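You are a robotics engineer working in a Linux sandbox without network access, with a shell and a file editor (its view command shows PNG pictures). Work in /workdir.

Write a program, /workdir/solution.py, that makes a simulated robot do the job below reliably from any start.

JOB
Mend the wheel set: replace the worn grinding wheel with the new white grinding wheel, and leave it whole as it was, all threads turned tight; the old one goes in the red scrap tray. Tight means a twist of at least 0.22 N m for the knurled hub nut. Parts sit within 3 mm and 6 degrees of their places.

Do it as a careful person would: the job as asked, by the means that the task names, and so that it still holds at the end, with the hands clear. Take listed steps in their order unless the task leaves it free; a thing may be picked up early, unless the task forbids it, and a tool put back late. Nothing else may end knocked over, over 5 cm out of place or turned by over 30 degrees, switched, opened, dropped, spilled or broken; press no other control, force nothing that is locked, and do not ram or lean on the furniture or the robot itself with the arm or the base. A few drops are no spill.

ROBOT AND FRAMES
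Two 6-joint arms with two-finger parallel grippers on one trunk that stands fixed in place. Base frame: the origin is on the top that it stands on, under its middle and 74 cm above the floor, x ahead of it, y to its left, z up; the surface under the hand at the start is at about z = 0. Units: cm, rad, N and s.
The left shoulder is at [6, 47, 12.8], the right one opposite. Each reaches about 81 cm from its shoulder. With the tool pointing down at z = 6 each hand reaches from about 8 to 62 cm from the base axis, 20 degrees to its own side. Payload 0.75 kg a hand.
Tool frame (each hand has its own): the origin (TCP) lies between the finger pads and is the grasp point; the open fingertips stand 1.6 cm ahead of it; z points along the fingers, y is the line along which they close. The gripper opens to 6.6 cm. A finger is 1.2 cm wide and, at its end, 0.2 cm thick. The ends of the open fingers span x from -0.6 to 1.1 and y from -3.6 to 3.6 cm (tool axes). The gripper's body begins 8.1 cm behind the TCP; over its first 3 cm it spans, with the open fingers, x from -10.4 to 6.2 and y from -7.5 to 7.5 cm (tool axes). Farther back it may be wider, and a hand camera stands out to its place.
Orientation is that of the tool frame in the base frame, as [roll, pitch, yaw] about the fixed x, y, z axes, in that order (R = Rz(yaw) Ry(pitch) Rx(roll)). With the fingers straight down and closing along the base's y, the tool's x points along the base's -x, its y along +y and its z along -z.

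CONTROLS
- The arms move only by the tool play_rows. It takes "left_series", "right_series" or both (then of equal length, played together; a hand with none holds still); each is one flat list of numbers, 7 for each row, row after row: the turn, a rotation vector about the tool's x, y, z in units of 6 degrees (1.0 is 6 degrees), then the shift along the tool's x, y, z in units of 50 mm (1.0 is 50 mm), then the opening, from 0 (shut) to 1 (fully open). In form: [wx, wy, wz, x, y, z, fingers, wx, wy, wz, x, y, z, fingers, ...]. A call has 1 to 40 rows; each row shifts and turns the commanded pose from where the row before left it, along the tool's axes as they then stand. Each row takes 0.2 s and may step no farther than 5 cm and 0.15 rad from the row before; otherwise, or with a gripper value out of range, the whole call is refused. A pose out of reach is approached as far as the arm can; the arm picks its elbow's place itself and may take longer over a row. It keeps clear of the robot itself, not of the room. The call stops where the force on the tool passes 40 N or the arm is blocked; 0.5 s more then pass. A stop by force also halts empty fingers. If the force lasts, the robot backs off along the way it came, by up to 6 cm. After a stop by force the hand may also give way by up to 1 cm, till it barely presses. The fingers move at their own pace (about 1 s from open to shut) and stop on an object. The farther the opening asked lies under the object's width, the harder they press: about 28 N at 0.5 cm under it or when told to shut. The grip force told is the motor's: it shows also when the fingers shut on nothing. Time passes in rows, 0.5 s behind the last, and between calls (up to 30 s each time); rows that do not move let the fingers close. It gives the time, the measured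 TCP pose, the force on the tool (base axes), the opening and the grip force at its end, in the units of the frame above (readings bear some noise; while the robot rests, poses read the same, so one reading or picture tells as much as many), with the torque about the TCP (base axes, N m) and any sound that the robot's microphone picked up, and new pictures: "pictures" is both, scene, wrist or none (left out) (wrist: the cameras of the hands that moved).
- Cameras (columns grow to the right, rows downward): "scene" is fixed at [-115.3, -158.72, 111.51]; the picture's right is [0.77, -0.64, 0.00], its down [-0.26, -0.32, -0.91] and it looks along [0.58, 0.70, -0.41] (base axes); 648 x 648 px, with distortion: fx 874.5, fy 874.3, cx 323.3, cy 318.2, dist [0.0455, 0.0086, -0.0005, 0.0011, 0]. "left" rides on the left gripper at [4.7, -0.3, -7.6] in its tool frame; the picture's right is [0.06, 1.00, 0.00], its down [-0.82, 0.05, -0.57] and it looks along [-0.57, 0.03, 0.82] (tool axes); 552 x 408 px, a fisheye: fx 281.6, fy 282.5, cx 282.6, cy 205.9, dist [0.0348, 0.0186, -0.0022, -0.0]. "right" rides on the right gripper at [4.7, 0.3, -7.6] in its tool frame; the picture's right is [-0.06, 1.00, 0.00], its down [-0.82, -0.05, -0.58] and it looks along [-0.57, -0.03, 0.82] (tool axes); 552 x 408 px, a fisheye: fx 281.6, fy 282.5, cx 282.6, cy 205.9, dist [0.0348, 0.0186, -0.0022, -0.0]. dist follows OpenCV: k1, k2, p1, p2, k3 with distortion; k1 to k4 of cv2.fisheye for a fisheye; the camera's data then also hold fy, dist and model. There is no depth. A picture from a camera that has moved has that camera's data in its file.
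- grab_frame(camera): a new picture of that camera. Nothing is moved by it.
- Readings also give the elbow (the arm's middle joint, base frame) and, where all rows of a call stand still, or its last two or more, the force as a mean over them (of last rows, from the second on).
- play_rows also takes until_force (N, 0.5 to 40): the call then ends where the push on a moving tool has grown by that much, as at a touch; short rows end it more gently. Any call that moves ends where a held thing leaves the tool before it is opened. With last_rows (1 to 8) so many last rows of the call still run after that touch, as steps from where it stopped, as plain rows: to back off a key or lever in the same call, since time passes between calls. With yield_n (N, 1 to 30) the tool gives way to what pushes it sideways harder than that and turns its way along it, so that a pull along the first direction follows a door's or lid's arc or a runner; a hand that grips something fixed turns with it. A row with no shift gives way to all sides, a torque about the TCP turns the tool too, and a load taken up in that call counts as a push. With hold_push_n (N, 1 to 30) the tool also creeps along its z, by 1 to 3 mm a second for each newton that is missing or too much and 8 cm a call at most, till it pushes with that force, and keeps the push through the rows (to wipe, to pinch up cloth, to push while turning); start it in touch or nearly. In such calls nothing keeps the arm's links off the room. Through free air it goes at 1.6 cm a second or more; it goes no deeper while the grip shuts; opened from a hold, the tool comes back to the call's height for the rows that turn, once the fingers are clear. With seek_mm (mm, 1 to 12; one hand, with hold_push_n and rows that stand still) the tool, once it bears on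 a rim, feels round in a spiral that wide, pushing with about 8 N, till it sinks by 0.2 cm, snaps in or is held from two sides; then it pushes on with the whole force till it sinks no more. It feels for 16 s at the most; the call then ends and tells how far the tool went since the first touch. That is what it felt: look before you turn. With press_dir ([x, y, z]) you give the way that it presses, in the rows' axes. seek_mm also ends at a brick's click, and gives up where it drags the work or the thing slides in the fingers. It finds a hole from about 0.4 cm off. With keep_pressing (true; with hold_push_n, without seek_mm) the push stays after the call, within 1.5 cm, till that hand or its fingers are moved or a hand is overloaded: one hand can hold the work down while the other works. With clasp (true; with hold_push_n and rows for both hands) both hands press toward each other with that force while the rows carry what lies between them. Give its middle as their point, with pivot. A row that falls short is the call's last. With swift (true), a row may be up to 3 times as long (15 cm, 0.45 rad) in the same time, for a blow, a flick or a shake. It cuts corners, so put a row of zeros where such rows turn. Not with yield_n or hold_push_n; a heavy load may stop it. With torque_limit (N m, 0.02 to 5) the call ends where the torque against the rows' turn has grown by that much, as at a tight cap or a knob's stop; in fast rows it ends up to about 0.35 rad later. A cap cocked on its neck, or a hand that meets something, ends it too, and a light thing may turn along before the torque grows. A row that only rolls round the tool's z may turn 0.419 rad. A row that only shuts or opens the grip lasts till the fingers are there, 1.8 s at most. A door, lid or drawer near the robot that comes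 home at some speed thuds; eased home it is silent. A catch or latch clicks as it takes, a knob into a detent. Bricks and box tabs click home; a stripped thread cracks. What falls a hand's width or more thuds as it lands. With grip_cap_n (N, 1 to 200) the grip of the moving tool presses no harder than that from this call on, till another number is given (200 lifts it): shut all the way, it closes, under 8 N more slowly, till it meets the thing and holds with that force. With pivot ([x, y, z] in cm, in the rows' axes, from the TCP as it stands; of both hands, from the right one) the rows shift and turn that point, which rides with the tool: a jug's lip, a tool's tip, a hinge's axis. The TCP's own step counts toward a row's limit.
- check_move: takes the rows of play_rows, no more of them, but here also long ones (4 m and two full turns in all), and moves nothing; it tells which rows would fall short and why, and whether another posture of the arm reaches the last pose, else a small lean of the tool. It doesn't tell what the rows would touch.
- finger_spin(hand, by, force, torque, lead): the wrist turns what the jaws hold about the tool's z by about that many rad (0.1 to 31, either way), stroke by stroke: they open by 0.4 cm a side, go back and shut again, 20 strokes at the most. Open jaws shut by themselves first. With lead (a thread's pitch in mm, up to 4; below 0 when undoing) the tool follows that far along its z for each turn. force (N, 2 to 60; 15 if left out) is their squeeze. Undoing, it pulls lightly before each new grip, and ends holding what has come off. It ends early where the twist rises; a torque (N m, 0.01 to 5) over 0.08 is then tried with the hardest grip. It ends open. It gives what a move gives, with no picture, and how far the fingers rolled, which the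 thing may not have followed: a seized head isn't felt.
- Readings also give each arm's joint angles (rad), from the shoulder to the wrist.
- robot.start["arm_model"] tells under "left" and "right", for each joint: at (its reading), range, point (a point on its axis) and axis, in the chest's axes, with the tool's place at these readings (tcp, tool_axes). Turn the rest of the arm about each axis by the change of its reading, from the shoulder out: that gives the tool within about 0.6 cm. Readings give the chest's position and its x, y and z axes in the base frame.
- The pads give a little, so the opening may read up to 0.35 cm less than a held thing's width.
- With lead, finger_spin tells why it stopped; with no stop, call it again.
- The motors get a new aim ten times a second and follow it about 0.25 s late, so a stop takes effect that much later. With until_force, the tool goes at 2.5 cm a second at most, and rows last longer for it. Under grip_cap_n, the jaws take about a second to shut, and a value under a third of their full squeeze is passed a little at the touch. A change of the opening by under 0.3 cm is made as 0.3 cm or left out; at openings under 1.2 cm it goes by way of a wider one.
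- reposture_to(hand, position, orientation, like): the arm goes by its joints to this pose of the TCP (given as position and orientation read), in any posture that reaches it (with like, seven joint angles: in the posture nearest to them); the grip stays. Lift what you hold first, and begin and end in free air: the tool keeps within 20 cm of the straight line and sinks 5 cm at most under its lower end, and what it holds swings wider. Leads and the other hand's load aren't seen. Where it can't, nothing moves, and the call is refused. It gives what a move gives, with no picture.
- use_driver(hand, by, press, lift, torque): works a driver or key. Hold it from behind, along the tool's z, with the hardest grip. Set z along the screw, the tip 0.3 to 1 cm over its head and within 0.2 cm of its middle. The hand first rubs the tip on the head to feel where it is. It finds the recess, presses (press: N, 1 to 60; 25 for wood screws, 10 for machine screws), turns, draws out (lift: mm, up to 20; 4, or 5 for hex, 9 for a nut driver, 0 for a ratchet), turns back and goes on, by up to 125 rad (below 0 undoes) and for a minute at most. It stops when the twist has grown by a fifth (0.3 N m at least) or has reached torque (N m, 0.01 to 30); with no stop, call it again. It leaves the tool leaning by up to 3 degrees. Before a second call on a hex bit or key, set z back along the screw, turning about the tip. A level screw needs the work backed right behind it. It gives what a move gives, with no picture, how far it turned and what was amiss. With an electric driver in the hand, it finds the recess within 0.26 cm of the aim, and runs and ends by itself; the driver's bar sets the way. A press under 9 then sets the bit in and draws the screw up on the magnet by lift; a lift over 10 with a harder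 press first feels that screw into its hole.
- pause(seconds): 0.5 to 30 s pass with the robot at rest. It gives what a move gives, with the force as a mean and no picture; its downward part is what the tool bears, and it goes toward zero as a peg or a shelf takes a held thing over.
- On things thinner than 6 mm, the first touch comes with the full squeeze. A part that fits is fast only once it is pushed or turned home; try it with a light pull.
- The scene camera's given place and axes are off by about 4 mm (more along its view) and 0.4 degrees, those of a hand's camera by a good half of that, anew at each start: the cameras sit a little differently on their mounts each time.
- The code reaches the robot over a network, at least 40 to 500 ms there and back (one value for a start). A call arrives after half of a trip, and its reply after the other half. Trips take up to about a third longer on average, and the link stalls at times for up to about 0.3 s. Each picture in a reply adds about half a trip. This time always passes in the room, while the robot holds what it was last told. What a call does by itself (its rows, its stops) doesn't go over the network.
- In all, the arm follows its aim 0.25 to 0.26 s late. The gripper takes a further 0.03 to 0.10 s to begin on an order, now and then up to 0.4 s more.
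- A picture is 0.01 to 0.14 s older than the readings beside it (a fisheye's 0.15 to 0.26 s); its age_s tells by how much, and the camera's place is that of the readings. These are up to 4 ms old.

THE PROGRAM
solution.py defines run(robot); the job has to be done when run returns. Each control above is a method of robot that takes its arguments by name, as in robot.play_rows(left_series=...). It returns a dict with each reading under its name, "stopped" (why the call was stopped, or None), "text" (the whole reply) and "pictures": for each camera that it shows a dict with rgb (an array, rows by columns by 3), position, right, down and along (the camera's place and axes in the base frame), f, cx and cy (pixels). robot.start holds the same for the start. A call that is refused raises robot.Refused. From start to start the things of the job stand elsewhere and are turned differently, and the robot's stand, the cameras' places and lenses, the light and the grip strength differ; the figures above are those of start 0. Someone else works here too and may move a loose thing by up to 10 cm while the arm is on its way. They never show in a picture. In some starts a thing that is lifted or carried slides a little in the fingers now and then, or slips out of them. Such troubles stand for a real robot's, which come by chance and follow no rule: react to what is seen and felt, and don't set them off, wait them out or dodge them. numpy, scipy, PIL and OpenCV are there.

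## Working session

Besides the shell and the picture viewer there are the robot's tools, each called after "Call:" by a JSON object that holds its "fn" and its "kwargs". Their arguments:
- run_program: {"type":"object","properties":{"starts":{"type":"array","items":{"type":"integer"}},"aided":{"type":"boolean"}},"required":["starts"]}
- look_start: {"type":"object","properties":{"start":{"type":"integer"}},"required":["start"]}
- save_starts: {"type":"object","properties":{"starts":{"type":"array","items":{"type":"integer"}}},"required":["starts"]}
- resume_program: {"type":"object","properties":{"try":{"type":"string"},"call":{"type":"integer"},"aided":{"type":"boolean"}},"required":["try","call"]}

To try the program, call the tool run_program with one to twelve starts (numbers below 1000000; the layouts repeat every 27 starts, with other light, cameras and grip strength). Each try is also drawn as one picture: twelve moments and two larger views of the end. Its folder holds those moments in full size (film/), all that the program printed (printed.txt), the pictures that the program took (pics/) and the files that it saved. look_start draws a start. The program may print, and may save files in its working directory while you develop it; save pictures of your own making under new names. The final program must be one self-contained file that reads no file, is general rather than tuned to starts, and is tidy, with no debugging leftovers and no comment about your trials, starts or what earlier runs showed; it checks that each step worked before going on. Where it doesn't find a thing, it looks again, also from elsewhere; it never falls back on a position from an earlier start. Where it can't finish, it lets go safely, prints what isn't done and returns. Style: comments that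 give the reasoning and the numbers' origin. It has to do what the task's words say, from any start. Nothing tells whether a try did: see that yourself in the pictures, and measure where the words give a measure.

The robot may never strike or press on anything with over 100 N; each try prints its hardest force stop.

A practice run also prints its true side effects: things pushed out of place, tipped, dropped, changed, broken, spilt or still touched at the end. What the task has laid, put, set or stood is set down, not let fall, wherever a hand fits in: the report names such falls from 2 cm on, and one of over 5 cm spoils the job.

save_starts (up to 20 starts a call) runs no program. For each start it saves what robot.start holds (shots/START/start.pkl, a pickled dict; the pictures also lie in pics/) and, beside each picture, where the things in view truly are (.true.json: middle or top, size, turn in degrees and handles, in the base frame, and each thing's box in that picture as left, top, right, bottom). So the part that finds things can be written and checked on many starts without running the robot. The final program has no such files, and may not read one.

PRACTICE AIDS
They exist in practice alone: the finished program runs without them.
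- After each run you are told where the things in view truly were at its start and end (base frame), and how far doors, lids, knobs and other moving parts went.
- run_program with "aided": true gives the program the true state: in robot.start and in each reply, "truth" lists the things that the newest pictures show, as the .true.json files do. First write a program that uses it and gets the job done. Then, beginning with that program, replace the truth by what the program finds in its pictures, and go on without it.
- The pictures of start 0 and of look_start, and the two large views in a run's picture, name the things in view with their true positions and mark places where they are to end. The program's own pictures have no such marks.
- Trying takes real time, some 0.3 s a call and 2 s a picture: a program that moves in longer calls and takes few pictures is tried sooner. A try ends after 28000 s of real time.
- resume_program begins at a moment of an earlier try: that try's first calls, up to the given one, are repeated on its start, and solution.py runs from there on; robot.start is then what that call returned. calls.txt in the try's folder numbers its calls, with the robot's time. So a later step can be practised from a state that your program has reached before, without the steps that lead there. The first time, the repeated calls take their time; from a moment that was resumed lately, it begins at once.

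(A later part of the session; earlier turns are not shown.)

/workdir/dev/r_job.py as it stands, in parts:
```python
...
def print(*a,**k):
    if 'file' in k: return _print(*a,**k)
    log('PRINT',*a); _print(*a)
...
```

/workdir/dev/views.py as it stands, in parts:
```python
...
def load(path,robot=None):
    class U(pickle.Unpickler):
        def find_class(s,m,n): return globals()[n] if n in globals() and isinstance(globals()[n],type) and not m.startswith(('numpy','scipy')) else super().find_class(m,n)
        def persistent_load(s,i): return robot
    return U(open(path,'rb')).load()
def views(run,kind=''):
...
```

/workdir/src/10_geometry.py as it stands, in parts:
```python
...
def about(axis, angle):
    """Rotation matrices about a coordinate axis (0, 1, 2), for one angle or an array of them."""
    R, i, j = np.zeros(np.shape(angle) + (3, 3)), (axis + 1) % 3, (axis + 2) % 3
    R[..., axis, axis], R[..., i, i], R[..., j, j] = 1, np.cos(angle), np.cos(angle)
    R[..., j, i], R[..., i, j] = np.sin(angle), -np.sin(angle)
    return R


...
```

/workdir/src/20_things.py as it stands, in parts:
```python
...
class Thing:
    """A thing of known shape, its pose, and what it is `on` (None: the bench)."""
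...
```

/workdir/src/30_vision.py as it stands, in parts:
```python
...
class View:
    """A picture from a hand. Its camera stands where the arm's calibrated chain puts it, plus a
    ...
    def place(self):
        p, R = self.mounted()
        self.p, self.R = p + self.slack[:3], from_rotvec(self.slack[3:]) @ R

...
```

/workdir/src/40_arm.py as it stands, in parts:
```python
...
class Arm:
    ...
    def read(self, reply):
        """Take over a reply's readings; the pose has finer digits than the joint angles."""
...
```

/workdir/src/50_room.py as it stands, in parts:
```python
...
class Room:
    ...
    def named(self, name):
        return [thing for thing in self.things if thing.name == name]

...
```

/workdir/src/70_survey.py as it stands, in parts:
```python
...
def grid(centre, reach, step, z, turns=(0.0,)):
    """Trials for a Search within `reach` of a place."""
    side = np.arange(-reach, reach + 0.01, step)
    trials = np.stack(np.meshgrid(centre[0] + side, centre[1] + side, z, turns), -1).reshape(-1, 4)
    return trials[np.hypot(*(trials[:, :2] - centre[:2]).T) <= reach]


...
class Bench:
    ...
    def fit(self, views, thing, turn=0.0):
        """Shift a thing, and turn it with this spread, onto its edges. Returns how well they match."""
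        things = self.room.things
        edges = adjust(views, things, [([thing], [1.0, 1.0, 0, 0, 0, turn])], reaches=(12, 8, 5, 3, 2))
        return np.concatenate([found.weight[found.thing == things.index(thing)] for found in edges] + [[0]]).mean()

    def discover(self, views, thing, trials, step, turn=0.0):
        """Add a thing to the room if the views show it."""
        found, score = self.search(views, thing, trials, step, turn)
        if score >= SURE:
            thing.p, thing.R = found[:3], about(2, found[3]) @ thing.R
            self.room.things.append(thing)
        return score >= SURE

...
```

```bash
cd /workdir && cat src/80_handling.py
```

```text
# ---------------------------------------------------------------- moving a part

# The nut's twist in N m as read, which includes up to 0.1 of the wrist's friction: what is aimed at,
# and what is still enough for the 0.22 that is asked.
TIGHT, TIGHT_ENOUGH = 0.5, 0.35


class Handler(Bench):
    """Takes parts and sets them down. A step that fails brings the hand back into free air
    and raises a Mishap."""

    def __init__(self, robot):
        super().__init__(robot)
        self.planner = Planner(self.room)
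        self.way = None  # the one that is being followed
        self.watched = []  # views of the present part in the fingers; a further one is taken from elsewhere

    def refind(self, thing, views, reach=13.0):
        """Follow a thing that may have been shifted. Returns whether the views show it."""
        turn = 0.2 if thing.name == "tray" else 0.0
        step = min(thing.radius / 5, 1.5)
        trials = grid(thing.p, reach, step, thing.p[2], np.unique(turn * np.arange(-4, 5)))
        found, score = self.search(views, thing, trials, step, turn)
        if score < FOUND:
            return False
        thing.p, thing.R = found[:3], about(2, found[3]) @ thing.R
        self.fit(views, thing, turn / 2)
        return True

    def holds(self, arm):
        """Whether the part is still between the fingers. Notes where that puts it."""
        part, (p, R) = arm.held, arm.pose
        part.p, part.R = p + R @ arm.in_hand[0], R @ arm.in_hand[1]
        if arm.gap < grip_width(part) - 0.45:  # the pads give by up to 0.35 cm
            arm.held, arm.weight = None, 0.0
        return arm.held is not None

    def check_grip(self, way, low=False):
        """Make sure of the part. If it is lost while the hand is `low` at its place, the hand rises."""
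        if not self.holds(way.arm):
            if low:
                way.arm.fingers(way.arm.gap if way.part.is_wheel else FULL_GAP)
                way.arm.glide(way.laden[0], step=0.8)
            way.arm.fingers(FULL_GAP)  # shut fingers hide much of the camera's view
            raise Mishap(f"the {way.part.name} is not in the fingers")

    def measure_grip(self, way, views):
        """See how the part sits in the fingers, since it shifts there as it is gripped and carried."""
        self.check_grip(way)
        arm, part, things = way.arm, way.part, self.room.things
        p, R = arm.pose
        if part.is_wheel:
            trials = grid(np.zeros(3), 3.0, 0.5, 0)
            trials[:, :3] = part.p + trials[:, :3] @ part.R.T
            found, score = Search(views, part, things).best(trials, 0.5) if views else (None, 0.0)
            if score < FOUND:
                raise Mishap(f"the {part.name} does not show in the fingers")
            part.p = found[:3]
            adjust(views, things, [([part], [0.5, 0.5, 0.2, 0.05, 0.05, 0])], slack=(0.15, 0.004))
        else:
            # A ring may have slid toward the fingertips or turned about the line between the pads,
            # so the fit starts from several such poses.
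            pads, fits = p + 0.8 * R[:, 2], []
            meant = p + R @ way.in_hand[0], R @ way.in_hand[1]
            for slide, tilt in itertools.product((0.0, 0.7, 1.4), (0.0, -0.25, 0.25)):
                turn = from_rotvec(tilt * R[:, 1])
                part.p, part.R = pads + turn @ (meant[0] + slide * R[:, 2] - pads), turn @ meant[1]
                edges, = adjust(views, [part], [([part], [0.4, 0.4, 0.4, 0.08, 0.08, 0])],
                                reaches=(16, 10, 6, 3) if slide or tilt else (6, 4, 3))
                # Its foot's edge is easily taken for its top's, which puts it farther along the line of
                # sight. Its weight can't have moved it sideways like that, so such a fit counts for less.
                aside = (part.p + part.R[:, 2] * part.height / 2 - pads) @ np.cross(R[:, 1], UP)
                tilt = np.linalg.norm(np.cross(part.R[:, 2], meant[1][:, 2]))
                fits.append((edges.weight.mean() * (1 - tilt / 1.5) * np.exp(-2 * aside ** 2), tilt, part.p, part.R))
            _, tilt, part.p, part.R = max(fits, key=lambda fit: fit[0])
            # Shading on a ring's walls feigns a tilt of up to 0.14 rad, so only a larger one is believed.
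            if tilt < 0.14:
                part.R = meant[1]
                adjust(views, things, [([part], [0.4, 0.4, 0.3, 0, 0, 0])], reaches=(6, 4, 3))
        arm.in_hand = R.T @ (part.p - p), R.T @ part.R

    def pick_up(self, way):
        """Take a part and lift it clear. Returns False, with nothing touched, if it has been shifted."""
        self.way, arm, part = way, way.arm, way.part
        self.go_home(self.room.other(arm))
        self.travel(arm, way.q[-1])
        arm.fingers(FULL_GAP)
        if part.on is not self.hub:
            if not self.refind(part, [arm.look(self.room)]):
                raise Mishap(f"the {part.name} is not where it was")
            if np.linalg.norm(part.p - way.place) > 1.0:
                for thing in self.room.under(part):  # what bears it has been shifted along
                    thing.p = np.r_[part.p[:2], thing.p[2]]
                return False
        way.place = part.p
        way.lay_out()
        if not arm.allows(arm.line(way.empty[::-1] + way.laden[::-1]), way.gap):
            raise Mishap(f"the robot will not let its hand go to the {part.name} that way")
        self.reach_in(way)
        if threaded(part, part.on):
            self.unscrew(way)
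        self.lift(way)
        return True

    def reach_in(self, way):
        arm, (p, R) = way.arm, way.laden[-1]
        if way.gap < FULL_GAP:
            arm.fingers(way.gap)
        # Stop short first: beside a wheel's rim, or with the fingertips just over a ring. Then put
        # the tips in by only so much that a finger which lands on the part doesn't press hard.
        near = way.empty[-2::-1] if way.part.is_wheel else [(p + (way.part.height + 0.3) * UP, R)]
        poses = list(zip(*between(near + [(p, R)], 0.4, 0.025)))
        first = next(i for i, pose in enumerate(poses) if np.linalg.norm(pose[0] - poses[0][0]) > 1.3)
        arm.settle(poses[0])
        if not (arm.ease(*poses[1:first + 1]) and arm.ease(*poses[first:])):
            arm.glide(*near[::-1], way.empty[-1], step=0.8)
            raise Mishap(f"the fingers did not get round the {way.part.name}")
        arm.settle()

    def lift(self, way):
        arm, part = way.arm, way.part
        if part.is_wheel and part.on is not self.hub:
            arm.weight = 0.3 * WHEEL_WEIGHT  # the lower finger tips the wheel up as it closes
            arm.fingers(1.5, rows=5)
        arm.fingers(0.0)
        arm.held, arm.in_hand = part, way.in_hand
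        if self.holds(arm) and arm.gap < grip_width(part) + 0.45:
            arm.weight = WHEEL_WEIGHT if part.is_wheel else 0.0
            # On the spindle a short pull first, and then one of 4 cm at a time, shows a jam before it is forced.
            poses = list(zip(*between(way.laden[::-1], 0.4, 0.02)))[1:]
            stages = np.r_[0, 3, np.arange(9, len(poses) - 3, 10 if part.on is self.hub else 99), len(poses)]
            for first, last in zip(stages, stages[1:]):
                risen = arm.ease(*poses[first:last], give=0.8)
                self.check_grip(way, low=True)
                if not risen:
                    arm.ease(way.laden[-1])
                    break
            else:
                part.on = None
                return
        part.p, part.R = way.place, np.eye(3)
        self.let_go(way)
        raise Mishap(f"the {part.name} did not come up")

    def let_go(self, way):
        """Open the fingers, at a wheel so slowly that the lower one lets it down, and draw back."""
        arm = way.arm
        arm.held, arm.weight = None, 0.4 * arm.weight
        arm.fingers(way.gap, rows=int(1.5 * max(way.gap - arm.gap, 0)) + 1 if way.part.is_wheel else 1)
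        arm.weight = 0.0
        if way.part.is_wheel:
            arm.glide(*way.empty[:-1], step=0.45, turn=0.04)
        arm.glide(way.empty[-1])

    def watch(self, way):
        """Views of the part in the fingers and of its place. A hand sees a ring that it holds from
        above, but a wheel only edge on, so there the other hand has to look."""
        arm, part = way.arm, way.part
        if not part.is_wheel:
            return [arm.look(self.room)]
        arm.rest()
        arm.claim = way.q
        try:
            views = self.look_at(self.room.other(arm), part.p - 3 * UP, (26, 34, 42),
                                 [part] + self.room.group(way.on), self.watched,
                                 way.on if way.on.name == "rest" else None)
        finally:
            arm.claim = None
        self.watched += views
        return views

    def carry(self, on, place):
        """Bring the held part over its place, following a rest or tray that has been shifted.

        Returns the way to set it down and the views taken there."""
        arm, part = self.way.arm, self.way.part
        for _ in range(4):
            self.go_home(self.room.other(arm))
            way = self.planner.onward(self.way, on, place)
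            if way is None:
                raise Mishap(f"no way was found to carry the {part.name} to its place")
            self.way, path = way, self.planner.carry(way, arm.goal)
            if not arm.allows(np.vstack([path[::3], way.q]), way.gap):
                raise Mishap(f"the robot will not let its hand carry the {part.name} that way")
            stopped = arm.play(path)
            self.check_grip(way)
            if stopped:
                raise Mishap(f"the {arm.side} arm was stopped: {stopped}")
            views = self.watch(way)
            self.measure_grip(way, views)
            if on is not None and on.name in ("rest", "tray"):
                if not self.refind(on, views):
                    raise Mishap(f"the {on.name} is not where it was")
                place = place_on(part, on)
            if np.linalg.norm(place - way.place) < 1.5:
                way.place = place
                return way, views
        raise Mishap(f"the {on.name} does not stay in its place")

    def lower(self, way, views):
        """Bring the held part down to its seat. Where it catches, lift it, look again and try anew."""
        for _ in range(3):
            way.lay_out(way.arm.in_hand)
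            down = self.descend(way)
            self.check_grip(way, low=True)
            if down:
                return
            way.arm.ease(way.laden[0])
            way.arm.rest()
            self.measure_grip(way, [views[0].arm.look(self.room)])
        raise Mishap(f"the {way.part.name} does not go down to its seat")

    def descend(self, way):
        arm, (top, _), (p, R) = way.arm, way.laden[0], way.laden[-1]
        # On the spindle a part can catch on the tip and on the step under the thread.
        levels = [top + (foot - OVER_SPINDLE) * UP for foot in (SPINDLE_TIP, SPINDLE_STEP)
                  if way.on is self.hub and foot > way.place[2]]
        if arm.glide(((levels + [p])[0] + 1.2 * UP, R)):
            return False
        self.check_grip(way, low=True)
        arm.settle(within=0.17 if levels else 0.3)
        for level in levels:
            for width in (0.3, 0.5):
                passed = arm.wriggle(level + 0.15 * UP, level - 0.7 * UP, R, width)
                self.check_grip(way, low=True)
                if passed:
                    break
            else:
                return False
        if not levels:
            arm.weight *= 0.6  # the wheel's far side is borne from here on
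        return arm.ease((p, R), give=0.55)

    def set_down(self, on, place):
        """Carry the held part to its place, set it down there and see that it stays."""
        way, views = self.carry(on, place)
        arm, part, place = way.arm, way.part, way.place
        self.lower(way, views)
        part.p, part.R, part.on = place, np.eye(3), on
        tight = True
        if threaded(part, on):
            arm.held = None
            tight = self.screw_on(arm)
            part.p = place = self.hub.p + SEATS["nut"] * UP
        self.let_go(way)
        if not tight:
            raise Mishap("the nut did not run down its thread and tighten")
        if not self.refind(part, [views[0].arm.look(self.room)], reach=4.0):
            raise Mishap(f"the {part.name} does not show at its place")
        if np.linalg.norm(part.p - place) > {"hub": 0.5, "rest": 1.0, "tray": 3.5}.get(on and on.name, 2.0):
            raise Mishap(f"the {part.name} is not on its seat")
        if on is self.hub:
            part.p = place

    def lay_flat(self, ring):
        """Tip over a ring that has landed on its rim, so that it can be gripped from above."""
        arm, start, (over, beside, through) = self.planner.tipping(ring)
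        self.go_home(self.room.other(arm))
        self.travel(arm, start)
        arm.fingers(0.0)
        for pose in zip(*between([over, beside, through], 1.3)):  # in short moves, so that a block is noticed early
            if not arm.ease(pose, give=0.6):
                break
        arm.glide((arm.chain.pose(arm.goal)[0] + 1.5 * UP, over[1]), over)
        arm.fingers(FULL_GAP)

    def grip_nut(self, arm, spin):
        """Take a new grip on the nut with the wrist turned to an end of its range."""
        arm.fingers(6.2)
        arm.roll(spin)
        # At this height the fingers have the nut wherever it is on its 6 mm of thread.
        p = self.hub.p + from_above(Thing("nut", UP), SEATS["nut"])[0]
        arm.settle((p, axes(-UP, arm.pose[1][:, 0])), within=0.2)
        arm.fingers(0.0)

    def unscrew(self, way):
        """The nut has 4 to 4.6 turns of thread; six strokes make 5.4 turns."""
        arm, spin = way.arm, way.arm.spin
        for _ in range(6):
            self.grip_nut(arm, STROKE)
            arm.roll(-STROKE)
        arm.fingers(FULL_GAP)
        arm.roll(spin)
        way.place = way.part.p = place_on(way.part, self.hub)
        way.lay_out()
        arm.settle(way.laden[-1])

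    def screw_on(self, arm):
        """Run the nut down under a light push and tighten it in small steps.

        Returns whether it got tight, and no earlier than at the end of its thread."""
        spin, turns, twist = arm.spin, 0.0, 0.0
        for _ in range(9):
            self.grip_nut(arm, -STROKE)
            p, R = arm.chain.pose(arm.goal)
            arm.glide((p - 0.25 * UP, R))
            if arm.roll(STROKE, torque_limit=0.3):
                for _ in range(12):
                    if twist < TIGHT and arm.spin < STROKE:
                        arm.roll(arm.spin + 0.06)
                        twist = max(twist, arm.twist)
            turns += (arm.spin + STROKE) / (2 * np.pi)
            if twist > TIGHT_ENOUGH:
                break
        arm.fingers(FULL_GAP)
        arm.roll(spin)
        return twist > TIGHT_ENOUGH and turns > 3.3
```

```bash
cd /workdir && cat dev/t_tray.py; cat dev/r_job.py; cat dev/dbg.py; cat dev/summ.sh; cat dev/off.py; ls runs/038_start115 | head -80
```

```text
exec(open('/workdir/dev/views.py').read())
import re
A=[]
for run in sorted(glob.glob('/workdir/runs/03[678]_start*')):
    (job,shift),_=load(sorted(glob.glob(run+'/s??.pkl'))[0]); t0=job.room.named('tray')[0]
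    L=open(run+'/log.txt').read()
    m=re.search(r'refind True tray \[(.*?)\] err \[(.*?)\] tilt .*? true \[(.*?)\]',L)
    w=re.search(r'refind True worn wheel \[(.*?)\] err \[(.*?)\] tilt .*? true \[(.*?)\]',L)
    if not m: print(run,'no truth'); continue
    true=np.array(m[3].split(','),float); e=np.array(m[2].split(),float)[:2]; e0=(t0.p-shift-true)[:2]
    d=(np.array(w[3].split(','),float)-true)@t0.R
    print(run[14:],'survey',e0,'refind',e,'wheel in tray',d[:2])

def wrapm(cls,name,before=None,after=None):
    f=getattr(cls,name)
    def g(s,*a,**k):
        if before: before(s,*a,**k)
        r=f(s,*a,**k)
        if after: after(s,r,*a,**k)
        return r
    setattr(cls,name,g)
SHIFT=[np.zeros(3)]; LAST={}; NP=[0]
def fresh():
    if SPY[0].aided: SPY[0].grab_frame(camera='scene')
def vs(thing):
    ts=true_of(SPY[0],thing.name)
    if not ts: return '%s %s (no truth)'%(thing.name,thing.p)
    c=thing.p+thing.R[:,2]*(thing.height/2 if thing.name!='rest' else 2.3)-SHIFT[0]; t=min(ts,key=lambda t:np.linalg.norm(np.array(t['centre'])[:2]-c[:2]))
    return '%s %s err %s tilt %.1f/%s true %s'%(thing.name,thing.p,c-t['centre'],np.degrees(np.arccos(min(1,thing.R[2,2]))),t.get('tilt'),t['centre'])
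def shot(tag,views,things):
    for v in views:
        e=Edges(v,things); e.match(2); e.miss=((e.target-e.uv)*e.normal).sum(1); e.weight=e.score*(np.abs(e.miss)<1.2)
        NP[0]+=1; cv2.imwrite('v%02d_%s.jpg'%(NP[0],tag.replace(' ','')),draw(v,e))
        pickle.dump((v.picture,v.q,v.arm.side,v.arm.gap,[(t.name,t.p,t.R) for t in things],SPY[0].truth),open('v%02d.pkl'%NP[0],'wb'))
REC=[]
def held(arm):
    ts=true_of(SPY[0],arm.held.name) if arm.held else []
    return 'true %s tilt %s'%(ts[0]['centre']-(JOB[0].hub.p-SHIFT[0]),ts[0]['tilt']) if ts else ''
JOB=[None]
def hooks():
    wrapm(Bench,'search',after=lambda s,r,views,thing,*a:log('  search',thing.name,len(views),r[0],round(r[1],2)))
    wrapm(Arm,'ease',after=lambda s,r,*a,**k:log('  ease',s.side,r,'z %.2f'%s.pose[0][2],'lag',s.lag,'gap',s.gap,held(s)))
    wrapm(Arm,'read',after=lambda s,r,reply:REC.append(dict(side=s.side,n=SPY[0].n,t=SPY[0].t,q=s.q.copy(),goal=getattr(s,'goal',s.q).copy(),rub=getattr(s,'rubbing',np.zeros(6)).copy(),weight=getattr(s,'weight',0),aim=getattr(s,'aim',None),call=SPY[0].call,stopped=reply.get('stopped'),held=getattr(getattr(s,'held',None),'name',None),F=reply[s.side+'_wrist_force'],M=reply[s.side+'_moment'],stack=[f.name for f in traceback.extract_stack()[-9:-2] if f.name!='g'])))
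    wrapm(Arm,'roll',after=lambda s,r,to,**k:log('  roll %.2f -> %.2f'%(to,s.chain.sign*s.q[5]),'twist',s.twist,'lag',s.lag,'gap',s.gap))
    wrapm(Handler,'refind',after=lambda s,r,t,views,**k:(log('  refind',r,vs(t)),shot('refind '+t.name,views,s.room.things)))
    wrapm(Handler,'measure_grip',after=lambda s,r,w,views:(log('  grip',w.arm.in_hand[0],np.degrees(w.arm.in_hand[1][:,2]),vs(w.part),'slack',views[0].slack[:3]),shot('grip '+w.part.name,views,s.room.things)))
    wrapm(Handler,'pick_up',before=lambda s,w:log('PICK',w.part.name,w.arm.side,'bearing %.0f roll %.0f clear %.1f'%(np.degrees(w.bearing),np.degrees(w.hold),w.clearance),w.q[-1]))
    wrapm(Handler,'lower',before=lambda s,w,v:log('LOWER',w.part.name,w.place,'bearing %.0f clear %.1f'%(np.degrees(w.bearing),w.clearance),w.q[-1]))
    wrapm(Arm,'gets_there',before=lambda s,b,g:s.lag@b>g and log('  nudge',s.lag))
    wrapm(Handler,'screw_on',after=lambda s,r,w:log('SCREWED',r))
    wrapm(Arm,'wriggle',after=lambda s,r,h,l,R,w:log('  wriggle',w,r,'z %.2f'%s.pose[0][2],'lag',s.lag,'gap',s.gap,held(s)))
    wrapm(Job,'locate',before=lambda s,p:(fresh(),log('LOCATE',vs(p))),after=lambda s,r,p:log('LOCATED',vs(p),p.on and p.on.name))
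    wrapm(Job,'bring',before=lambda s,p,w:save((s,SHIFT[0]),'s%02d'%(14-len(s.to_do))))
    def prepared(job,r):
        t=true_of(SPY[0],'nut')
        if t: SHIFT[0]=(job.hub.p-t[0]['centre'])*[1,1,0]
        log('SHIFT',SHIFT[0],'cpu',time.process_time())
    wrapm(Job,'prepare',after=prepared)
    wrapm(Job,'stands_on_rim',after=lambda s,r,p,v:(log('  on rim',r,vs(p)),shot('rim '+p.name,v[-2:],s.room.things)))
    wrapm(Handler,'lay_flat',before=lambda s,r:log('TIP',vs(r)),after=lambda s,x,r:(fresh(),log('TIPPED',vs(r))))
    wrapm(Job,'withdraw',before=lambda s:log('WITHDRAW',s.to_do))
_run=run; _print=print
def print(*a,**k):
    if 'file' in k: return _print(*a,**k)
    log('PRINT',*a); _print(*a)
def run(robot):
    global Job
    boot(); ALARM[0]=2600; hooks(); _J=Job
    spy=Spy(robot)
    if RESUME:
        (job,SHIFT[0]),spy.n=load(RESUME,spy); _J.prepare=lambda s:None
    else: job=Job(spy)
    JOB[0]=job
    if EXTRA: EXTRA(job,spy)
    try:
        for stage in (job.work, job.withdraw):
            try: stage()
            except (Trouble, robot.Refused) as trouble: log('STOPPED',trouble,traceback.format_exc())
    except Exception: log('CRASH',traceback.format_exc())
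    pickle.dump(REC,open('rec.pkl','wb'))
    log('END',job.to_do,'cpu',time.process_time(),'wall',time.time()-T0)
RESUME=None; EXTRA=None


import pickle, os, time, threading, sys, types, traceback
T0=time.time(); ALARM=[600]
def _watch():
    while time.time()-T0<ALARM[0]: threading.Event().wait(2)
    log('WATCHDOG'); os._exit(3)
threading.Thread(target=_watch,daemon=True).start()
np.set_printoptions(precision=2, suppress=True, linewidth=190)
NAMES={'pink grinding wheel':'pink wheel','white grinding wheel':'white wheel','worn grinding wheel':'worn wheel','steel flange':'flange','brass thrust collar':'collar','knurled hub nut':'nut','green wheel spacer':'spacer','wheel rest':'rest','red scrap tray':'tray','leaflet':'leaflet'}
SPY=[None]
def log(*a):
    with open('log.txt','a') as f: print(*(['#%d %.0fs'%(SPY[0].n,SPY[0].t)] if SPY[0] else []),*a,file=f)
class Spy:
    """counts calls, keeps the newest truth"""
    def __init__(s,robot,n=0): s.r=robot; s.start=robot.start; s.Refused=robot.Refused; s.n=n; s.truth=robot.start.get('truth',[]); s.t=0; SPY[0]=s; s.aided='truth' in robot.start; s.last={}; s.call=None
    def __getattr__(s,name):
        def f(**kw):
            try: d=getattr(s.r,name)(**kw)
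            except s.Refused as e: log('REFUSED',name,str(e)[:300]); raise
            s.n+=1; s.call=(name,kw)
            if d.get('truth'):
                s.truth=d['truth']
                for t in s.truth:
                    if 'centre' not in t: continue
                    old=s.last.setdefault(t['name'],[]); c=np.array(t['centre'])
                    if t['name']!='wheel rest': del old[:-1]
                    if not old or min(np.linalg.norm(c-o) for o in old)>0.25:
                        if old and (t['name'] not in NAMES or NAMES[t['name']] in('rest','tray','leaflet') or c[2]<5): log('      TRUTH',t['name'],old[-1],'->',c,t.get('tilt'))
                        old.append(c)
            s.t=d.get('time_s',s.t)
            extra=[l for l in d['text'].split('\n') if not l.startswith(('left_','right_','chest','time_s','taken','left joints','right joints','truth'))]
            if extra or d['stopped']: log('   %s'%(name),d['stopped'] or '',[e[:400] for e in extra if e not in str(d['stopped'])])
            return d
        return f
def true_of(spy,name):
    return [t for t in spy.truth if NAMES.get(t['name'])==name]
def versus(thing):
    """estimate minus truth"""
    ts=true_of(SPY[0],thing.name)
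    if not ts: return '%s %s (no truth)'%(thing.name,thing.p)
    c=thing.p+thing.R[:,2]*(thing.height/2); t=min(ts,key=lambda t:np.linalg.norm(np.array(t['centre'])[:2]-c[:2]))
    return '%s %s err %s tilt %.1f/%s'%(thing.name,thing.p,c-t['centre'],np.degrees(np.arccos(min(1,thing.R[2,2]))),t.get('tilt'))
def draw(view,edges=None,k=1):
    im=cv2.resize(view.picture['rgb'][:,:,::-1],None,fx=k,fy=k,interpolation=cv2.INTER_CUBIC)
    if edges is not None:
        for (u,v),w in zip(edges.target-edges.miss[:,None]*edges.normal,edges.weight): cv2.circle(im,(int((u+.5)*k),int((v+.5)*k)),int(k>1),(0,255,0) if w>0.08 else (0,0,255),-1)
    return im
def boot():
    m=types.ModuleType(__name__); m.__dict__.update(globals()); sys.modules[__name__]=m
class P(pickle.Pickler):
    def persistent_id(s,o): return 'robot' if isinstance(o,Spy) else None
def save(o,tag):
    f=open(tag+'.pkl','wb'); P(f).dump((o,SPY[0].n)); f.close(); log('saved',tag)
def load(path,robot=None):
    class U(pickle.Unpickler):
        def find_class(s,m,n): return globals()[n] if n in globals() and isinstance(globals()[n],type) and not m.startswith(('numpy','scipy')) else super().find_class(m,n)
        def persistent_load(s,i): return robot
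    return U(open(path,'rb')).load()
#!/bin/sh
# usage: summ.sh 031
for d in /workdir/runs/$1_start*; do echo "== $d"; grep -h "PRINT\|STOPPED\|CRASH\|END\|SCREWED\|WATCHDOG\|LOCATE\|force on the tool\|blocked" $d/log.txt | cut -c1-190 | head -${2:-16}; done
import sys,pickle,json,glob,time; sys.path.insert(0,'/workdir/dev')
for f in sorted(glob.glob('/workdir/src/*.py')): exec(compile(open(f).read(),f,'exec'))
from layouts import layout
from mont import mont
np.set_printoptions(precision=2,suppress=True,linewidth=200)
class Still:
    def __init__(s,start): s.start=start
calls.txt
film
film.png
log.txt
pics
printed.txt
rec.pkl
s02.pkl
s03.pkl
s04.pkl
s05.pkl
s06.pkl
s07.pkl
s08.pkl
s09.pkl
s10.pkl
s11.pkl
s12.pkl
s13.pkl
solution.py
v01.pkl
v01_gripnut.jpg
v02.pkl
v02_refindnut.jpg
v03.pkl
v03_gripcollar.jpg
v04.pkl
v04_refindcollar.jpg
v05.pkl
v05_gripflange.jpg
v06.pkl
v06_refindflange.jpg
v07.pkl
v07_grippinkwheel.jpg
v08.pkl
v08_refindrest.jpg
v09.pkl
v09_refindpinkwheel.jpg
v10.pkl
v10_gripspacer.jpg
v11.pkl
v11_refindspacer.jpg
v12.pkl
v12_gripwornwheel.jpg
v13.pkl
v13_refindtray.jpg
v14.pkl
v14_gripwornwheel.jpg
v15.pkl
v15_refindtray.jpg
v16.pkl
v16_gripwornwheel.jpg
v17.pkl
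v17_refindtray.jpg
v18.pkl
v18_gripwornwheel.jpg
v19.pkl
v19_refindtray.jpg
v20.pkl
v20_gripwornwheel.jpg
v21.pkl
v21_refindtray.jpg
v22.pkl
v22_refindwornwheel.jpg
v23.pkl
v23_refindwhitewheel.jpg
v24.pkl
v24_gripwhitewheel.jpg
v25.pkl
v25_refindwhitewheel.jpg
v26.pkl
v26_refindspacer.jpg
v27.pkl
v27_gripspacer.jpg
v28.pkl
v28_refindspacer.jpg
v29.pkl
v29_refindpinkwheel.jpg
v30.pkl
v30_grippinkwheel.jpg
```

```bash
cd /workdir && cat dev/views.py; cat > dev/t_tray2.py <<'E'
exec(open('/workdir/dev/views.py').read())
for run in sorted(glob.glob('/workdir/runs/03[678]_start*')):
    (job,shift),_=load(sorted(glob.glob(run+'/s??.pkl'))[0]); t0=job.room.named('tray')[0]
    tr=None
    for f in sorted(glob.glob(run+'/v??.pkl')):
        T=pickle.load(open(f,'rb'))[5]
        c=[t for t in T if t['name']=='red scrap tray']
        if c: tr=c[0]; break
    a=np.degrees(np.arctan2(t0.R[1,0],t0.R[0,0]))
    print(run[14:], 'err',(t0.p-shift-tr['centre'])[:2],'turn %.1f true %s diff %.1f'%(a,tr.get('turn'),(a-tr.get('turn')+90)%180-90),tr.get('size'))
E
export OMP_NUM_THREADS=1 OPENBLAS_NUM_THREADS=1; python3 dev/t_tray2.py
```

```text
exec(open('/workdir/dev/off.py').read())
import os,types,traceback
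NAMES={'pink grinding wheel':'pink wheel','white grinding wheel':'white wheel','worn grinding wheel':'worn wheel','steel flange':'flange','brass thrust collar':'collar','knurled hub nut':'nut','green wheel spacer':'spacer','wheel rest':'rest','red scrap tray':'tray','leaflet':'leaflet'}
def load(path,robot=None):
    class U(pickle.Unpickler):
        def find_class(s,m,n): return globals()[n] if n in globals() and isinstance(globals()[n],type) and not m.startswith(('numpy','scipy')) else super().find_class(m,n)
        def persistent_load(s,i): return robot
    return U(open(path,'rb')).load()
def views(run,kind=''):
    (job,shift),_=load(sorted(glob.glob(run+'/s??.pkl'))[0])
    for f in sorted(glob.glob(run+'/v*_%s*.jpg'%kind)):
        pic,q,side,gap,things,truth=pickle.load(open(f.split('_'+f.split('_')[-1])[0]+'.pkl','rb'))
        arm=[a for a in job.arms if a.side==side][0]; arm.q=q; arm.gap=gap
        T=[Thing(n,p,R) for n,p,R in things]; tag=f.split('_')[-1][:-4]
        th=min([t for t in T if tag.endswith(t.name.replace(' ',''))],key=lambda t:np.linalg.norm(t.p-job.rest.p)); job.room.things=T; job.hub=[t for t in T if t.name=='hub'][0]
        for t in T:
            if t is not job.hub and np.linalg.norm((t.p-job.hub.p)[:2])<0.6 and t.p[2]<16: t.on=job.hub
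            for r in T:
                if t.is_wheel and r.name=='rest' and np.linalg.norm((t.p-r.p)[:2])<1.5 and t.p[2]<4: t.on=r
                if t.is_wheel and r.name=='tray' and np.linalg.norm((t.p-r.p)[:2])<6 and t.p[2]<2: t.on=r
        ts=[t for t in truth if NAMES.get(t['name'])==th.name]
        true=min([np.array(t['centre'])+shift for t in ts],key=lambda c:np.linalg.norm(c-th.p))-th.R[:,2]*(th.height/2 if th.name!='rest' else 2.3) if ts else None
        yield f,job,View(pic,arm,job.room),th,trueTraceback (most recent call last):
  File "/workdir/dev/t_tray2.py", line 10, in <module>
    print(run[14:], 'err',(t0.p-shift-tr['centre'])[:2],'turn %.1f true %s diff %.1f'%(a,tr.get('turn'),(a-tr.get('turn')+90)%180-90),tr.get('size'))
                                                                                                         ~^~~~~~~~~~~~~~~
TypeError: unsupported operand type(s) for -: 'float' and 'NoneType'
```

```bash
cd /workdir && python3 - <<'E'
import pickle
T=pickle.load(open('runs/038_start115/v13.pkl','rb'))[5]
for t in T: print(t)
E
head -c 1500 runs/038_start115/printed.txt; ls shots | head -50
```

```text
{'name': 'white grinding wheel', 'centre': [-0.1, 22.8, 4.1], 'size': [15.0, 15.0, 1.3], 'yaw': -43.0, 'tilt': 0, 'foot_top_z': [3.4, 4.7]}
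{'name': 'green wheel spacer', 'centre': [10.1, -6.6, 1.3], 'size': [5.8, 5.8, 2.5], 'yaw': -105.0, 'tilt': 0, 'foot_top_z': [0.0, 2.5]}
{'name': 'pink grinding wheel', 'centre': [32.9, 23.9, 4.1], 'size': [15.0, 15.0, 1.3], 'yaw': -91.0, 'tilt': 0, 'foot_top_z': [3.4, 4.7]}
{'name': 'steel flange', 'centre': [34.0, 9.5, 0.8], 'size': [5.8, 5.8, 1.6], 'yaw': -60.0, 'tilt': 0, 'foot_top_z': [0.0, 1.6]}
{'name': 'brass thrust collar', 'centre': [27.7, -4.5, 0.8], 'size': [4.5, 4.5, 1.5], 'yaw': -90.0, 'tilt': 0, 'foot_top_z': [0.0, 1.5]}
{'name': 'knurled hub nut', 'centre': [32.0, 1.6, 1.0], 'size': [5.0, 5.0, 2.0], 'yaw': 90.0, 'tilt': 0, 'foot_top_z': [0.0, 2.0]}
{'name': 'worn grinding wheel', 'centre': [18.9, -25.1, 14.1], 'size': [15.0, 15.0, 1.3], 'yaw': -82.0, 'tilt': 28, 'foot_top_z': [9.9, 18.2]}
{'name': 'scrap', 'top': [18.2, -24.3, 0.4], 'size': [19.4, 21.4], 'yaw': -94.0}
{'name': 'red scrap tray', 'centre': [18.2, -24.3, 1.5], 'size': [20.0, 22.0, 3.0], 'yaw': -94.0, 'tilt': 0, 'foot_top_z': [0.0, 3.0]}
{'name': 'safety goggles', 'centre': [58.0, -36.5, 3.7], 'size': [16.4, 15.9, 7.6], 'yaw': -110.0, 'tilt': 1, 'foot_top_z': [-0.1, 7.6]}
{'name': 'wheel rest', 'centre': [33.0, 23.5, 2.3], 'size': [9.0, 9.0, 4.5], 'yaw': -90.0, 'tilt': 0, 'foot_top_z': [0.0, 4.5]}
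Trying again, since the tray does not stay in its place.
Trying again, since the collar is not in the fingers.
Trying again, since the nut is not in the fingers.
0
1
10
11
12
13
14
15
16
17
18
19
2
20
21
22
23
24
25
26
3
4
5
6
7
8
9
```

```bash
cd /workdir && sed -i "s/tr.get('turn')/tr['yaw']/g" dev/t_tray2.py && export OMP_NUM_THREADS=1 OPENBLAS_NUM_THREADS=1; python3 dev/t_tray2.py
```

```text
036_start24 err [0.65 1.14] turn 3.8 true 94.0 diff 89.8 [20.0, 22.0, 3.0]
036_start25 err [-0.15  0.19] turn 87.5 true 87.0 diff 0.5 [20.0, 22.0, 3.0]
036_start28 err [-0.14  0.08] turn 102.2 true 102.0 diff 0.2 [20.0, 22.0, 3.0]
036_start30 err [0.03 0.12] turn 93.7 true 94.0 diff -0.3 [20.0, 22.0, 3.0]
036_start32 err [ 0.1  -0.19] turn 101.9 true -79.0 diff 0.9 [20.0, 22.0, 3.0]
036_start33 err [-0.12 -0.16] turn 113.7 true -66.0 diff -0.3 [20.0, 22.0, 3.0]
036_start36 err [-0.08 -0.09] turn 88.4 true -91.0 diff -0.6 [20.0, 22.0, 3.0]
036_start37 err [ 0.01 -0.04] turn 127.2 true -53.0 diff 0.2 [20.0, 22.0, 3.0]
036_start39 err [ 0.19 -0.07] turn 121.2 true -59.0 diff 0.2 [20.0, 22.0, 3.0]
036_start46 err [0.01 0.13] turn 103.0 true 103.0 diff -0.0 [20.0, 22.0, 3.0]
036_start48 err [-0.11  0.09] turn 104.1 true 104.0 diff 0.1 [20.0, 22.0, 3.0]
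036_start49 err [-0.15  0.06] turn 82.9 true 83.0 diff -0.1 [20.0, 22.0, 3.0]
037_start100 err [0.05 0.17] turn 103.0 true 103.0 diff -0.0 [20.0, 22.0, 3.0]
037_start101 err [ 0.21 -0.12] turn 102.6 true -78.0 diff 0.6 [20.0, 22.0, 3.0]
037_start102 err [-0.07  0.1 ] turn 103.8 true 104.0 diff -0.2 [20.0, 22.0, 3.0]
037_start103 err [-0.09  0.04] turn 83.3 true 83.0 diff 0.3 [20.0, 22.0, 3.0]
037_start104 err [-0.11 -0.05] turn 64.4 true -116.0 diff 0.4 [20.0, 22.0, 3.0]
037_start105 err [-0.07  0.06] turn 93.9 true 94.0 diff -0.1 [20.0, 22.0, 3.0]
037_start106 err [-0.13  0.16] turn 87.5 true 87.0 diff 0.5 [20.0, 22.0, 3.0]
037_start107 err [-0.01 -0.09] turn 106.9 true -73.0 diff -0.1 [20.0, 22.0, 3.0]
037_start108 err [-0.02 -0.05] turn 122.2 true -57.0 diff -0.8 [20.0, 22.0, 3.0]
037_start109 err [0.   0.12] turn 102.3 true 102.0 diff 0.3 [20.0, 22.0, 3.0]
037_start110 err [-0.11 -0.02] turn 70.5 true -109.0 diff -0.5 [20.0, 22.0, 3.0]
037_start111 err [0.02 0.1 ] turn 93.7 true 94.0 diff -0.3 [20.0, 22.0, 3.0]
038_start103 err [-0.07  0.06] turn 83.1 true 83.0 diff 0.1 [20.0, 22.0, 3.0]
038_start105 err [-0.06  0.07] turn 93.8 true 94.0 diff -0.2 [20.0, 22.0, 3.0]
038_start112 err [-1.32  1.02] turn -168.0 true -78.0 diff 90.0 [20.0, 22.0, 3.0]
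038_start113 err [ 0.09 -0.21] turn 101.8 true -79.0 diff 0.8 [20.0, 22.0, 3.0]
038_start114 err [-0.12 -0.17] turn 113.8 true -66.0 diff -0.2 [20.0, 22.0, 3.0]
038_start115 err [ 0.68 -1.41] turn 176.0 true -94.0 diff 90.0 [20.0, 22.0, 3.0]
038_start116 err [ 0.05 -0.02] turn 68.0 true -112.0 diff -0.0 [20.0, 22.0, 3.0]
038_start117 err [-0.09 -0.11] turn 88.2 true -91.0 diff -0.8 [20.0, 22.0, 3.0]
038_start118 err [-0.02 -0.06] turn 127.2 true -53.0 diff 0.2 [20.0, 22.0, 3.0]
038_start119 err [ 0.27 -0.04] turn 84.2 true -96.0 diff 0.2 [20.0, 22.0, 3.0]
038_start120 err [ 0.11 -0.02] turn 121.1 true -59.0 diff 0.1 [20.0, 22.0, 3.0]
038_start121 err [-0.21 -0.04] turn 99.4 true -80.0 diff -0.6 [20.0, 22.0, 3.0]
```

```bash
cd /workdir && cat dev/t_surv.py | head -40; ls runs/038_start115/pics | head -40; cat runs/038_start115/pics/$(ls runs/038_start115/pics | grep json | sed -n 5p) | head -40; grep -n "grab_frame" runs/038_start115/calls.txt | head -20; head -40 runs/038_start115/log.txt
```

```text
exec(open('/workdir/dev/off.py').read()); exec(open('/workdir/dev/mock.py').read())
for s in map(int,sys.argv[1:]):
    t=time.time(); r=Mock(s); r.things[-1].pieces=[block(.1,21,0,31,'paper')]; b=Bench(r); b.survey(); print(s,'calls',r.n,'robot t',r.t,'cpu',time.time()-t)
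    for x in b.room.things[2:]: print('  ',x.name,x.p)
    for v in b.views: print(v.arm.side,v.q,v.p)
    mont([v.picture['rgb'][:,:,::-1]*v.clear[...,None] for v in b.views],4,scale=.6)
000_left.json
000_left.png
000_right.json
000_right.png
000_scene.json
000_scene.png
004_left.json
004_left.png
008_left.json
008_left.png
013_left.json
013_left.png
018_left.json
018_left.png
023_left.json
023_left.png
028_left.json
028_left.png
035_left.json
035_left.png
040_right.json
040_right.png
045_right.json
045_right.png
051_right.json
051_right.png
056_right.json
056_right.png
060_right.json
060_right.png
065_right.json
065_right.png
132_left.json
132_left.png
138_left.json
138_left.png
156_left.json
156_left.png
165_left.json
165_left.png
{"position": [25.79, 21.45, 36.78], "right": [0.7794, 0.4538, -0.432], "down": [0.6249, -0.6131, 0.4832], "along": [-0.0455, -0.6466, -0.7615], "f": 281.6, "cx": 282.6, "cy": 205.9, "fy": 282.5, "dist": [0.0348, 0.0186, -0.0022, -0.0], "model": "fisheye", "age_s": 0.17}4:4 4.8 s grab_frame
7:7 7.5 s grab_frame
11:11 14.9 s grab_frame
15:15 23.0 s grab_frame
19:19 30.3 s grab_frame
23:23 37.2 s grab_frame
28:28 46.1 s grab_frame
32:32 51.6 s grab_frame
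36:36 58.2 s grab_frame
41:41 67.9 s grab_frame
45:45 74.1 s grab_frame
48:48 78.3 s grab_frame
52:52 85.3 s grab_frame
108:108 210.2 s grab_frame
114:114 217.4 s grab_frame
130:130 237.4 s grab_frame
138:138 246.8 s grab_frame
153:153 266.8 s grab_frame
159:159 273.6 s grab_frame
177:177 302.1 s grab_frame
#1 0s       TRUTH wheel rest [19.  38.5  2.3] -> [33.  23.5  2.3] 0
#2 2s       TRUTH wheel rest [33.  23.5  2.3] -> [-0.1 22.8  2.3] 0
#4 5s   search pink wheel 1 [17.73  7.58 10.7   0.  ] 0.79
#54 91s   search leaflet 12 [47.29 12.92 -0.   -0.06] 0.89
#54 91s   search tray 12 [ 18.28 -24.82   0.     3.06] 0.78
#54 91s   search white wheel 12 [ 0.09 22.85  3.4   0.  ] 0.91
#54 91s   search rest 12 [19.06 38.4   0.    0.  ] 0.86
#54 91s   search rest 12 [32.96 23.45  0.    0.  ] 0.84
#54 91s   search rest 12 [-12.93  34.09   0.     0.  ] 0.57
#54 91s SHIFT [ 0.09  0.02 -0.  ] cpu 33.099224823
#54 91s saved s02
#54 91s PICK nut left bearing 90 roll 0 clear 2.1 [ 1.26  0.18  1.43  0.01  1.54 -0.3 ]
#57 121s    check_move  ['every row is in reach']
#62 127s   ease left True z 17.76 lag [-0.03  0.1  -0.06] gap 6.6 
#63 128s   ease left True z 17.06 lag [-0.11  0.21  0.01] gap 6.6 
#67 134s   roll 2.85 -> 2.83 twist 0.01 lag [-0.11 -0.01 -0.15] gap 6.2
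#70 140s   roll -2.85 -> -2.84 twist 0.07 lag [ 0.01  0.03 -0.04] gap 4.87
#72 144s   roll 2.85 -> 2.84 twist 0.03 lag [-0.03 -0.02 -0.03] gap 6.17
#75 150s   roll -2.85 -> -2.84 twist 0.08 lag [-0.01 -0.08  0.07] gap 4.93
#77 155s   roll 2.85 -> 2.84 twist 0.02 lag [-0.04 -0.06  0.05] gap 6.23
#80 161s   roll -2.85 -> -2.84 twist 0.01 lag [-0.02 -0.02  0.16] gap 4.87
#82 166s   roll 2.85 -> 2.84 twist 0.02 lag [-0.02 -0.13  0.15] gap 6.17
#85 172s   roll -2.85 -> -2.84 twist 0.03 lag [ 0.   -0.12  0.23] gap 4.9
#87 177s   roll 2.85 -> 2.84 twist 0.01 lag [-0.08 -0.11  0.2 ] gap 6.2
#93 186s   roll -2.85 -> -2.84 twist 0.0 lag [-0.01  0.02 -0.09] gap 4.9
#95 191s   roll 2.85 -> 2.84 twist 0.01 lag [ 0.11  0.03 -0.05] gap 6.2
#98 197s   roll -2.85 -> -2.83 twist 0.01 lag [-0.01 -0.03 -0.02] gap 4.87
#100 201s   roll 0.30 -> 0.29 twist 0.03 lag [ 0.02 -0.07 -0.02] gap 6.57
#103 204s   ease left True z 18.57 lag [ 0.   -0.03 -0.19] gap 4.9 true [ 0.   0.  17.7] tilt 0
#104 206s   ease left True z 19.74 lag [ 0.    0.06 -0.51] gap 4.9 true [ 0.   0.1 18.8] tilt 1
#105 206s    check_move  ['every row is in reach']
#108 210s   grip [0.1  0.05 1.82] [ -0.   -0.  -57.3] nut [32.05  1.63  6.38] err [ 0.06 -0.    0.08] tilt 0.3/0 true [31.9, 1.6, 7.3] slack [ 0.02 -0.   -0.01]
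#108 210s LOWER nut [32.09  1.52  0.  ] bearing 120 clear 2.2 [1.04 0.65 1.08 0.01 1.42 0.01]
#109 210s       TRUTH knurled hub nut [31.9  1.6  7.3] -> [31.9  1.7  2.1] 0
#110 212s       TRUTH knurled hub nut [31.9  1.7  2.1] -> [32.   1.6  1. ] 0
#110 213s   ease left True z 1.93 lag [0.02 0.1  0.03] gap 4.9 true [14.  -5.9  1. ] tilt 0
#114 217s   search nut 1 [32.17  1.58  0.    0.  ] 0.91
#114 217s   refind True nut [32.1   1.63  0.  ] err [0.01 0.01 0.  ] tilt 0.0/0 true [32.0, 1.6, 1.0]
#114 217s saved s03
#114 217s PICK collar left bearing 90 roll 0 clear 2.5 [ 1.26  0.18  1.43  0.01  1.54 -0.3 ]
```

```bash
cd /workdir && cat > dev/sviews.py <<'E'
exec(open('/workdir/dev/views.py').read())
import re,copy
def survey_views(run):
    (job,shift),n=load(sorted(glob.glob(run+'/s??.pkl'))[0])
    rec=pickle.load(open(run+'/rec.pkl','rb'))
    calls=[int(l.split(':')[0]) for l in open(run+'/calls.txt') if 'grab_frame' in l]
    calls=[c for c in calls if c<=n]
    pics=[p for p in sorted(glob.glob(run+'/pics/*.png')) if not os.path.basename(p).startswith('000') and 'scene' not in p][:len(calls)]
    V=[]
    for c,p in zip(calls,pics):
        side='left' if 'left' in p else 'right'
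        arm=[a for a in job.arms if a.side==side][0]
        pic=json.load(open(p[:-4]+'.json')); pic['rgb']=cv2.imread(p)[:,:,::-1].copy()
        r=[x for x in rec if x['side']==side and x['n']<=c][-1]
        arm.q=r['q']; arm.gap=6.6
        V.append(View(pic,arm,job.room))
    return job,shift,V[-12:]
def true_tray(run):
    for f in sorted(glob.glob(run+'/v??.pkl')):
        c=[t for t in pickle.load(open(f,'rb'))[5] if t['name']=='red scrap tray']
        if c: return c[0]
E
cat > dev/t_tray3.py <<'E'
exec(open('/workdir/dev/sviews.py').read())
for run in sys.argv[1:]:
    run='/workdir/runs/'+run
    job,shift,V=survey_views(run); tray=job.room.named('tray')[0]; tr=true_tray(run)
    job.room.things.remove(tray); t=Thing('tray',job.hub.p); job.discover(V,t,grid(job.hub.p, 45, 2.0, 0, np.arange(0, 3.1, 0.2)), 2.0, 0.2); tray=t
    p,R=tray.p,tray.R
    print(run,'discovered',(p-shift-tr['centre'])[:2],(np.degrees(np.arctan2(R[1,0],R[0,0]))-tr['yaw']+45)%180-45)
    for turn in (0,np.pi/2):
        for off in ((0,0),(1,1),(1,-1),(-1,1),(-1,-1)):
            for v in V: v.slack[:]=0; v.place()
            t0=time.process_time()
            tray.p,tray.R=p+R@np.r_[off,0],about(2,turn)@R
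            s=job.fit(V,tray,0.1)
            print('  ',round(turn,1),off,'%.3f'%s,(tray.p-shift-tr['centre'])[:2],'%.1f'%((np.degrees(np.arctan2(tray.R[1,0],tray.R[0,0]))-tr['yaw']+45)%180-45),'%.1fs'%(time.process_time()-t0))
E
export OMP_NUM_THREADS=1 OPENBLAS_NUM_THREADS=1; python3 dev/t_tray3.py 038_start115 038_start112 036_start24 038_start113
```

```text
Traceback (most recent call last):
  File "/workdir/dev/t_tray3.py", line 4, in <module>
    job,shift,V=survey_views(run); tray=job.room.named('tray')[0]; tr=true_tray(run)
                ~~~~~~~~~~~~^^^^^
  File "<string>", line 6, in survey_views
ValueError: invalid literal for int() with base 10: '4 4.8 s grab_frame\n'
```

```bash
cd /workdir && sed -i "s/int(l.split(':')\[0\])/int(l.split()[0])/" dev/sviews.py; export OMP_NUM_THREADS=1 OPENBLAS_NUM_THREADS=1; python3 dev/t_tray3.py 038_start115 038_start112 036_start24 038_start113
```

```text
/workdir/runs/038_start115 discovered [0.18 0.3 ] -0.7725279742900284
   0 (0, 0) 0.273 [-0.24 -0.34] -0.0 2.9s
   0 (1, 1) 0.273 [-0.24 -0.34] -0.0 3.0s
   0 (1, -1) 0.273 [-0.23 -0.34] -0.0 3.0s
   0 (-1, 1) 0.273 [-0.24 -0.34] -0.0 3.0s
   0 (-1, -1) 0.273 [-0.23 -0.34] -0.0 3.0s
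   1.6 (0, 0) 0.260 [ 0.68 -1.41] 90.0 3.0s
   1.6 (1, 1) 0.156 [-0.82  1.34] 90.2 2.9s
   1.6 (1, -1) 0.234 [0.87 1.23] 89.9 2.9s
   1.6 (-1, 1) 0.187 [-1.  -1.3] 90.1 2.9s
   1.6 (-1, -1) 0.260 [ 0.68 -1.41] 90.0 2.9s
/workdir/runs/038_start112 discovered [-0.2  0.4] 0.41620587963467415
   0 (0, 0) 0.238 [-0.12 -0.07] -0.2 3.0s
   0 (1, 1) 0.243 [-0.1  -0.06] -0.1 3.0s
   0 (1, -1) 0.244 [-0.1  -0.05] -0.1 3.0s
   0 (-1, 1) 0.237 [-0.12 -0.08] -0.2 2.9s
   0 (-1, -1) 0.236 [-0.12 -0.08] -0.3 2.9s
   1.6 (0, 0) 0.253 [-1.32  1.02] 89.9 3.0s
   1.6 (1, 1) 0.252 [-1.33  1.02] 89.9 2.9s
   1.6 (1, -1) 0.248 [0.37 1.38] 89.9 2.9s
   1.6 (-1, 1) 0.185 [-0.85 -1.25] 89.9 2.9s
   1.6 (-1, -1) 0.149 [ 0.88 -1.02] 89.0 2.9s
/workdir/runs/036_start24 discovered [1.3  0.62] 90.535915878119
   0 (0, 0) 0.369 [0.65 1.14] 89.8 2.9s
   0 (1, 1) 0.369 [0.66 1.14] 89.8 3.0s
   0 (1, -1) 0.261 [ 0.83 -1.48] 89.7 2.9s
   0 (-1, 1) 0.369 [0.65 1.14] 89.8 3.0s
   0 (-1, -1) 0.261 [ 0.83 -1.48] 89.7 3.0s
   1.6 (0, 0) 0.345 [-0.27  0.08] -0.2 2.9s
   1.6 (1, 1) 0.345 [-0.27  0.08] -0.2 3.0s
   1.6 (1, -1) 0.345 [-0.27  0.08] -0.2 2.9s
   1.6 (-1, 1) 0.345 [-0.27  0.08] -0.2 2.9s
   1.6 (-1, -1) 0.345 [-0.27  0.08] -0.2 3.0s
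/workdir/runs/038_start113 discovered [ 0.04 -1.09] 1.3138919876470254
   0 (0, 0) 0.492 [ 0.09 -0.21] 0.8 3.0s
   0 (1, 1) 0.492 [ 0.09 -0.21] 0.8 3.0s
   0 (1, -1) 0.492 [ 0.09 -0.21] 0.8 3.0s
   0 (-1, 1) 0.492 [ 0.09 -0.21] 0.8 3.1s
   0 (-1, -1) 0.492 [ 0.09 -0.21] 0.8 3.1s
   1.6 (0, 0) 0.201 [-0.58 -1.37] 90.9 3.1s
   1.6 (1, 1) 0.183 [-1.    0.63] 90.9 3.0s
   1.6 (1, -1) 0.356 [0.84 1.04] 90.8 3.1s
   1.6 (-1, 1) 0.201 [-0.58 -1.37] 90.9 3.0s
   1.6 (-1, -1) 0.377 [ 1.26 -0.99] 90.8 3.2s
```

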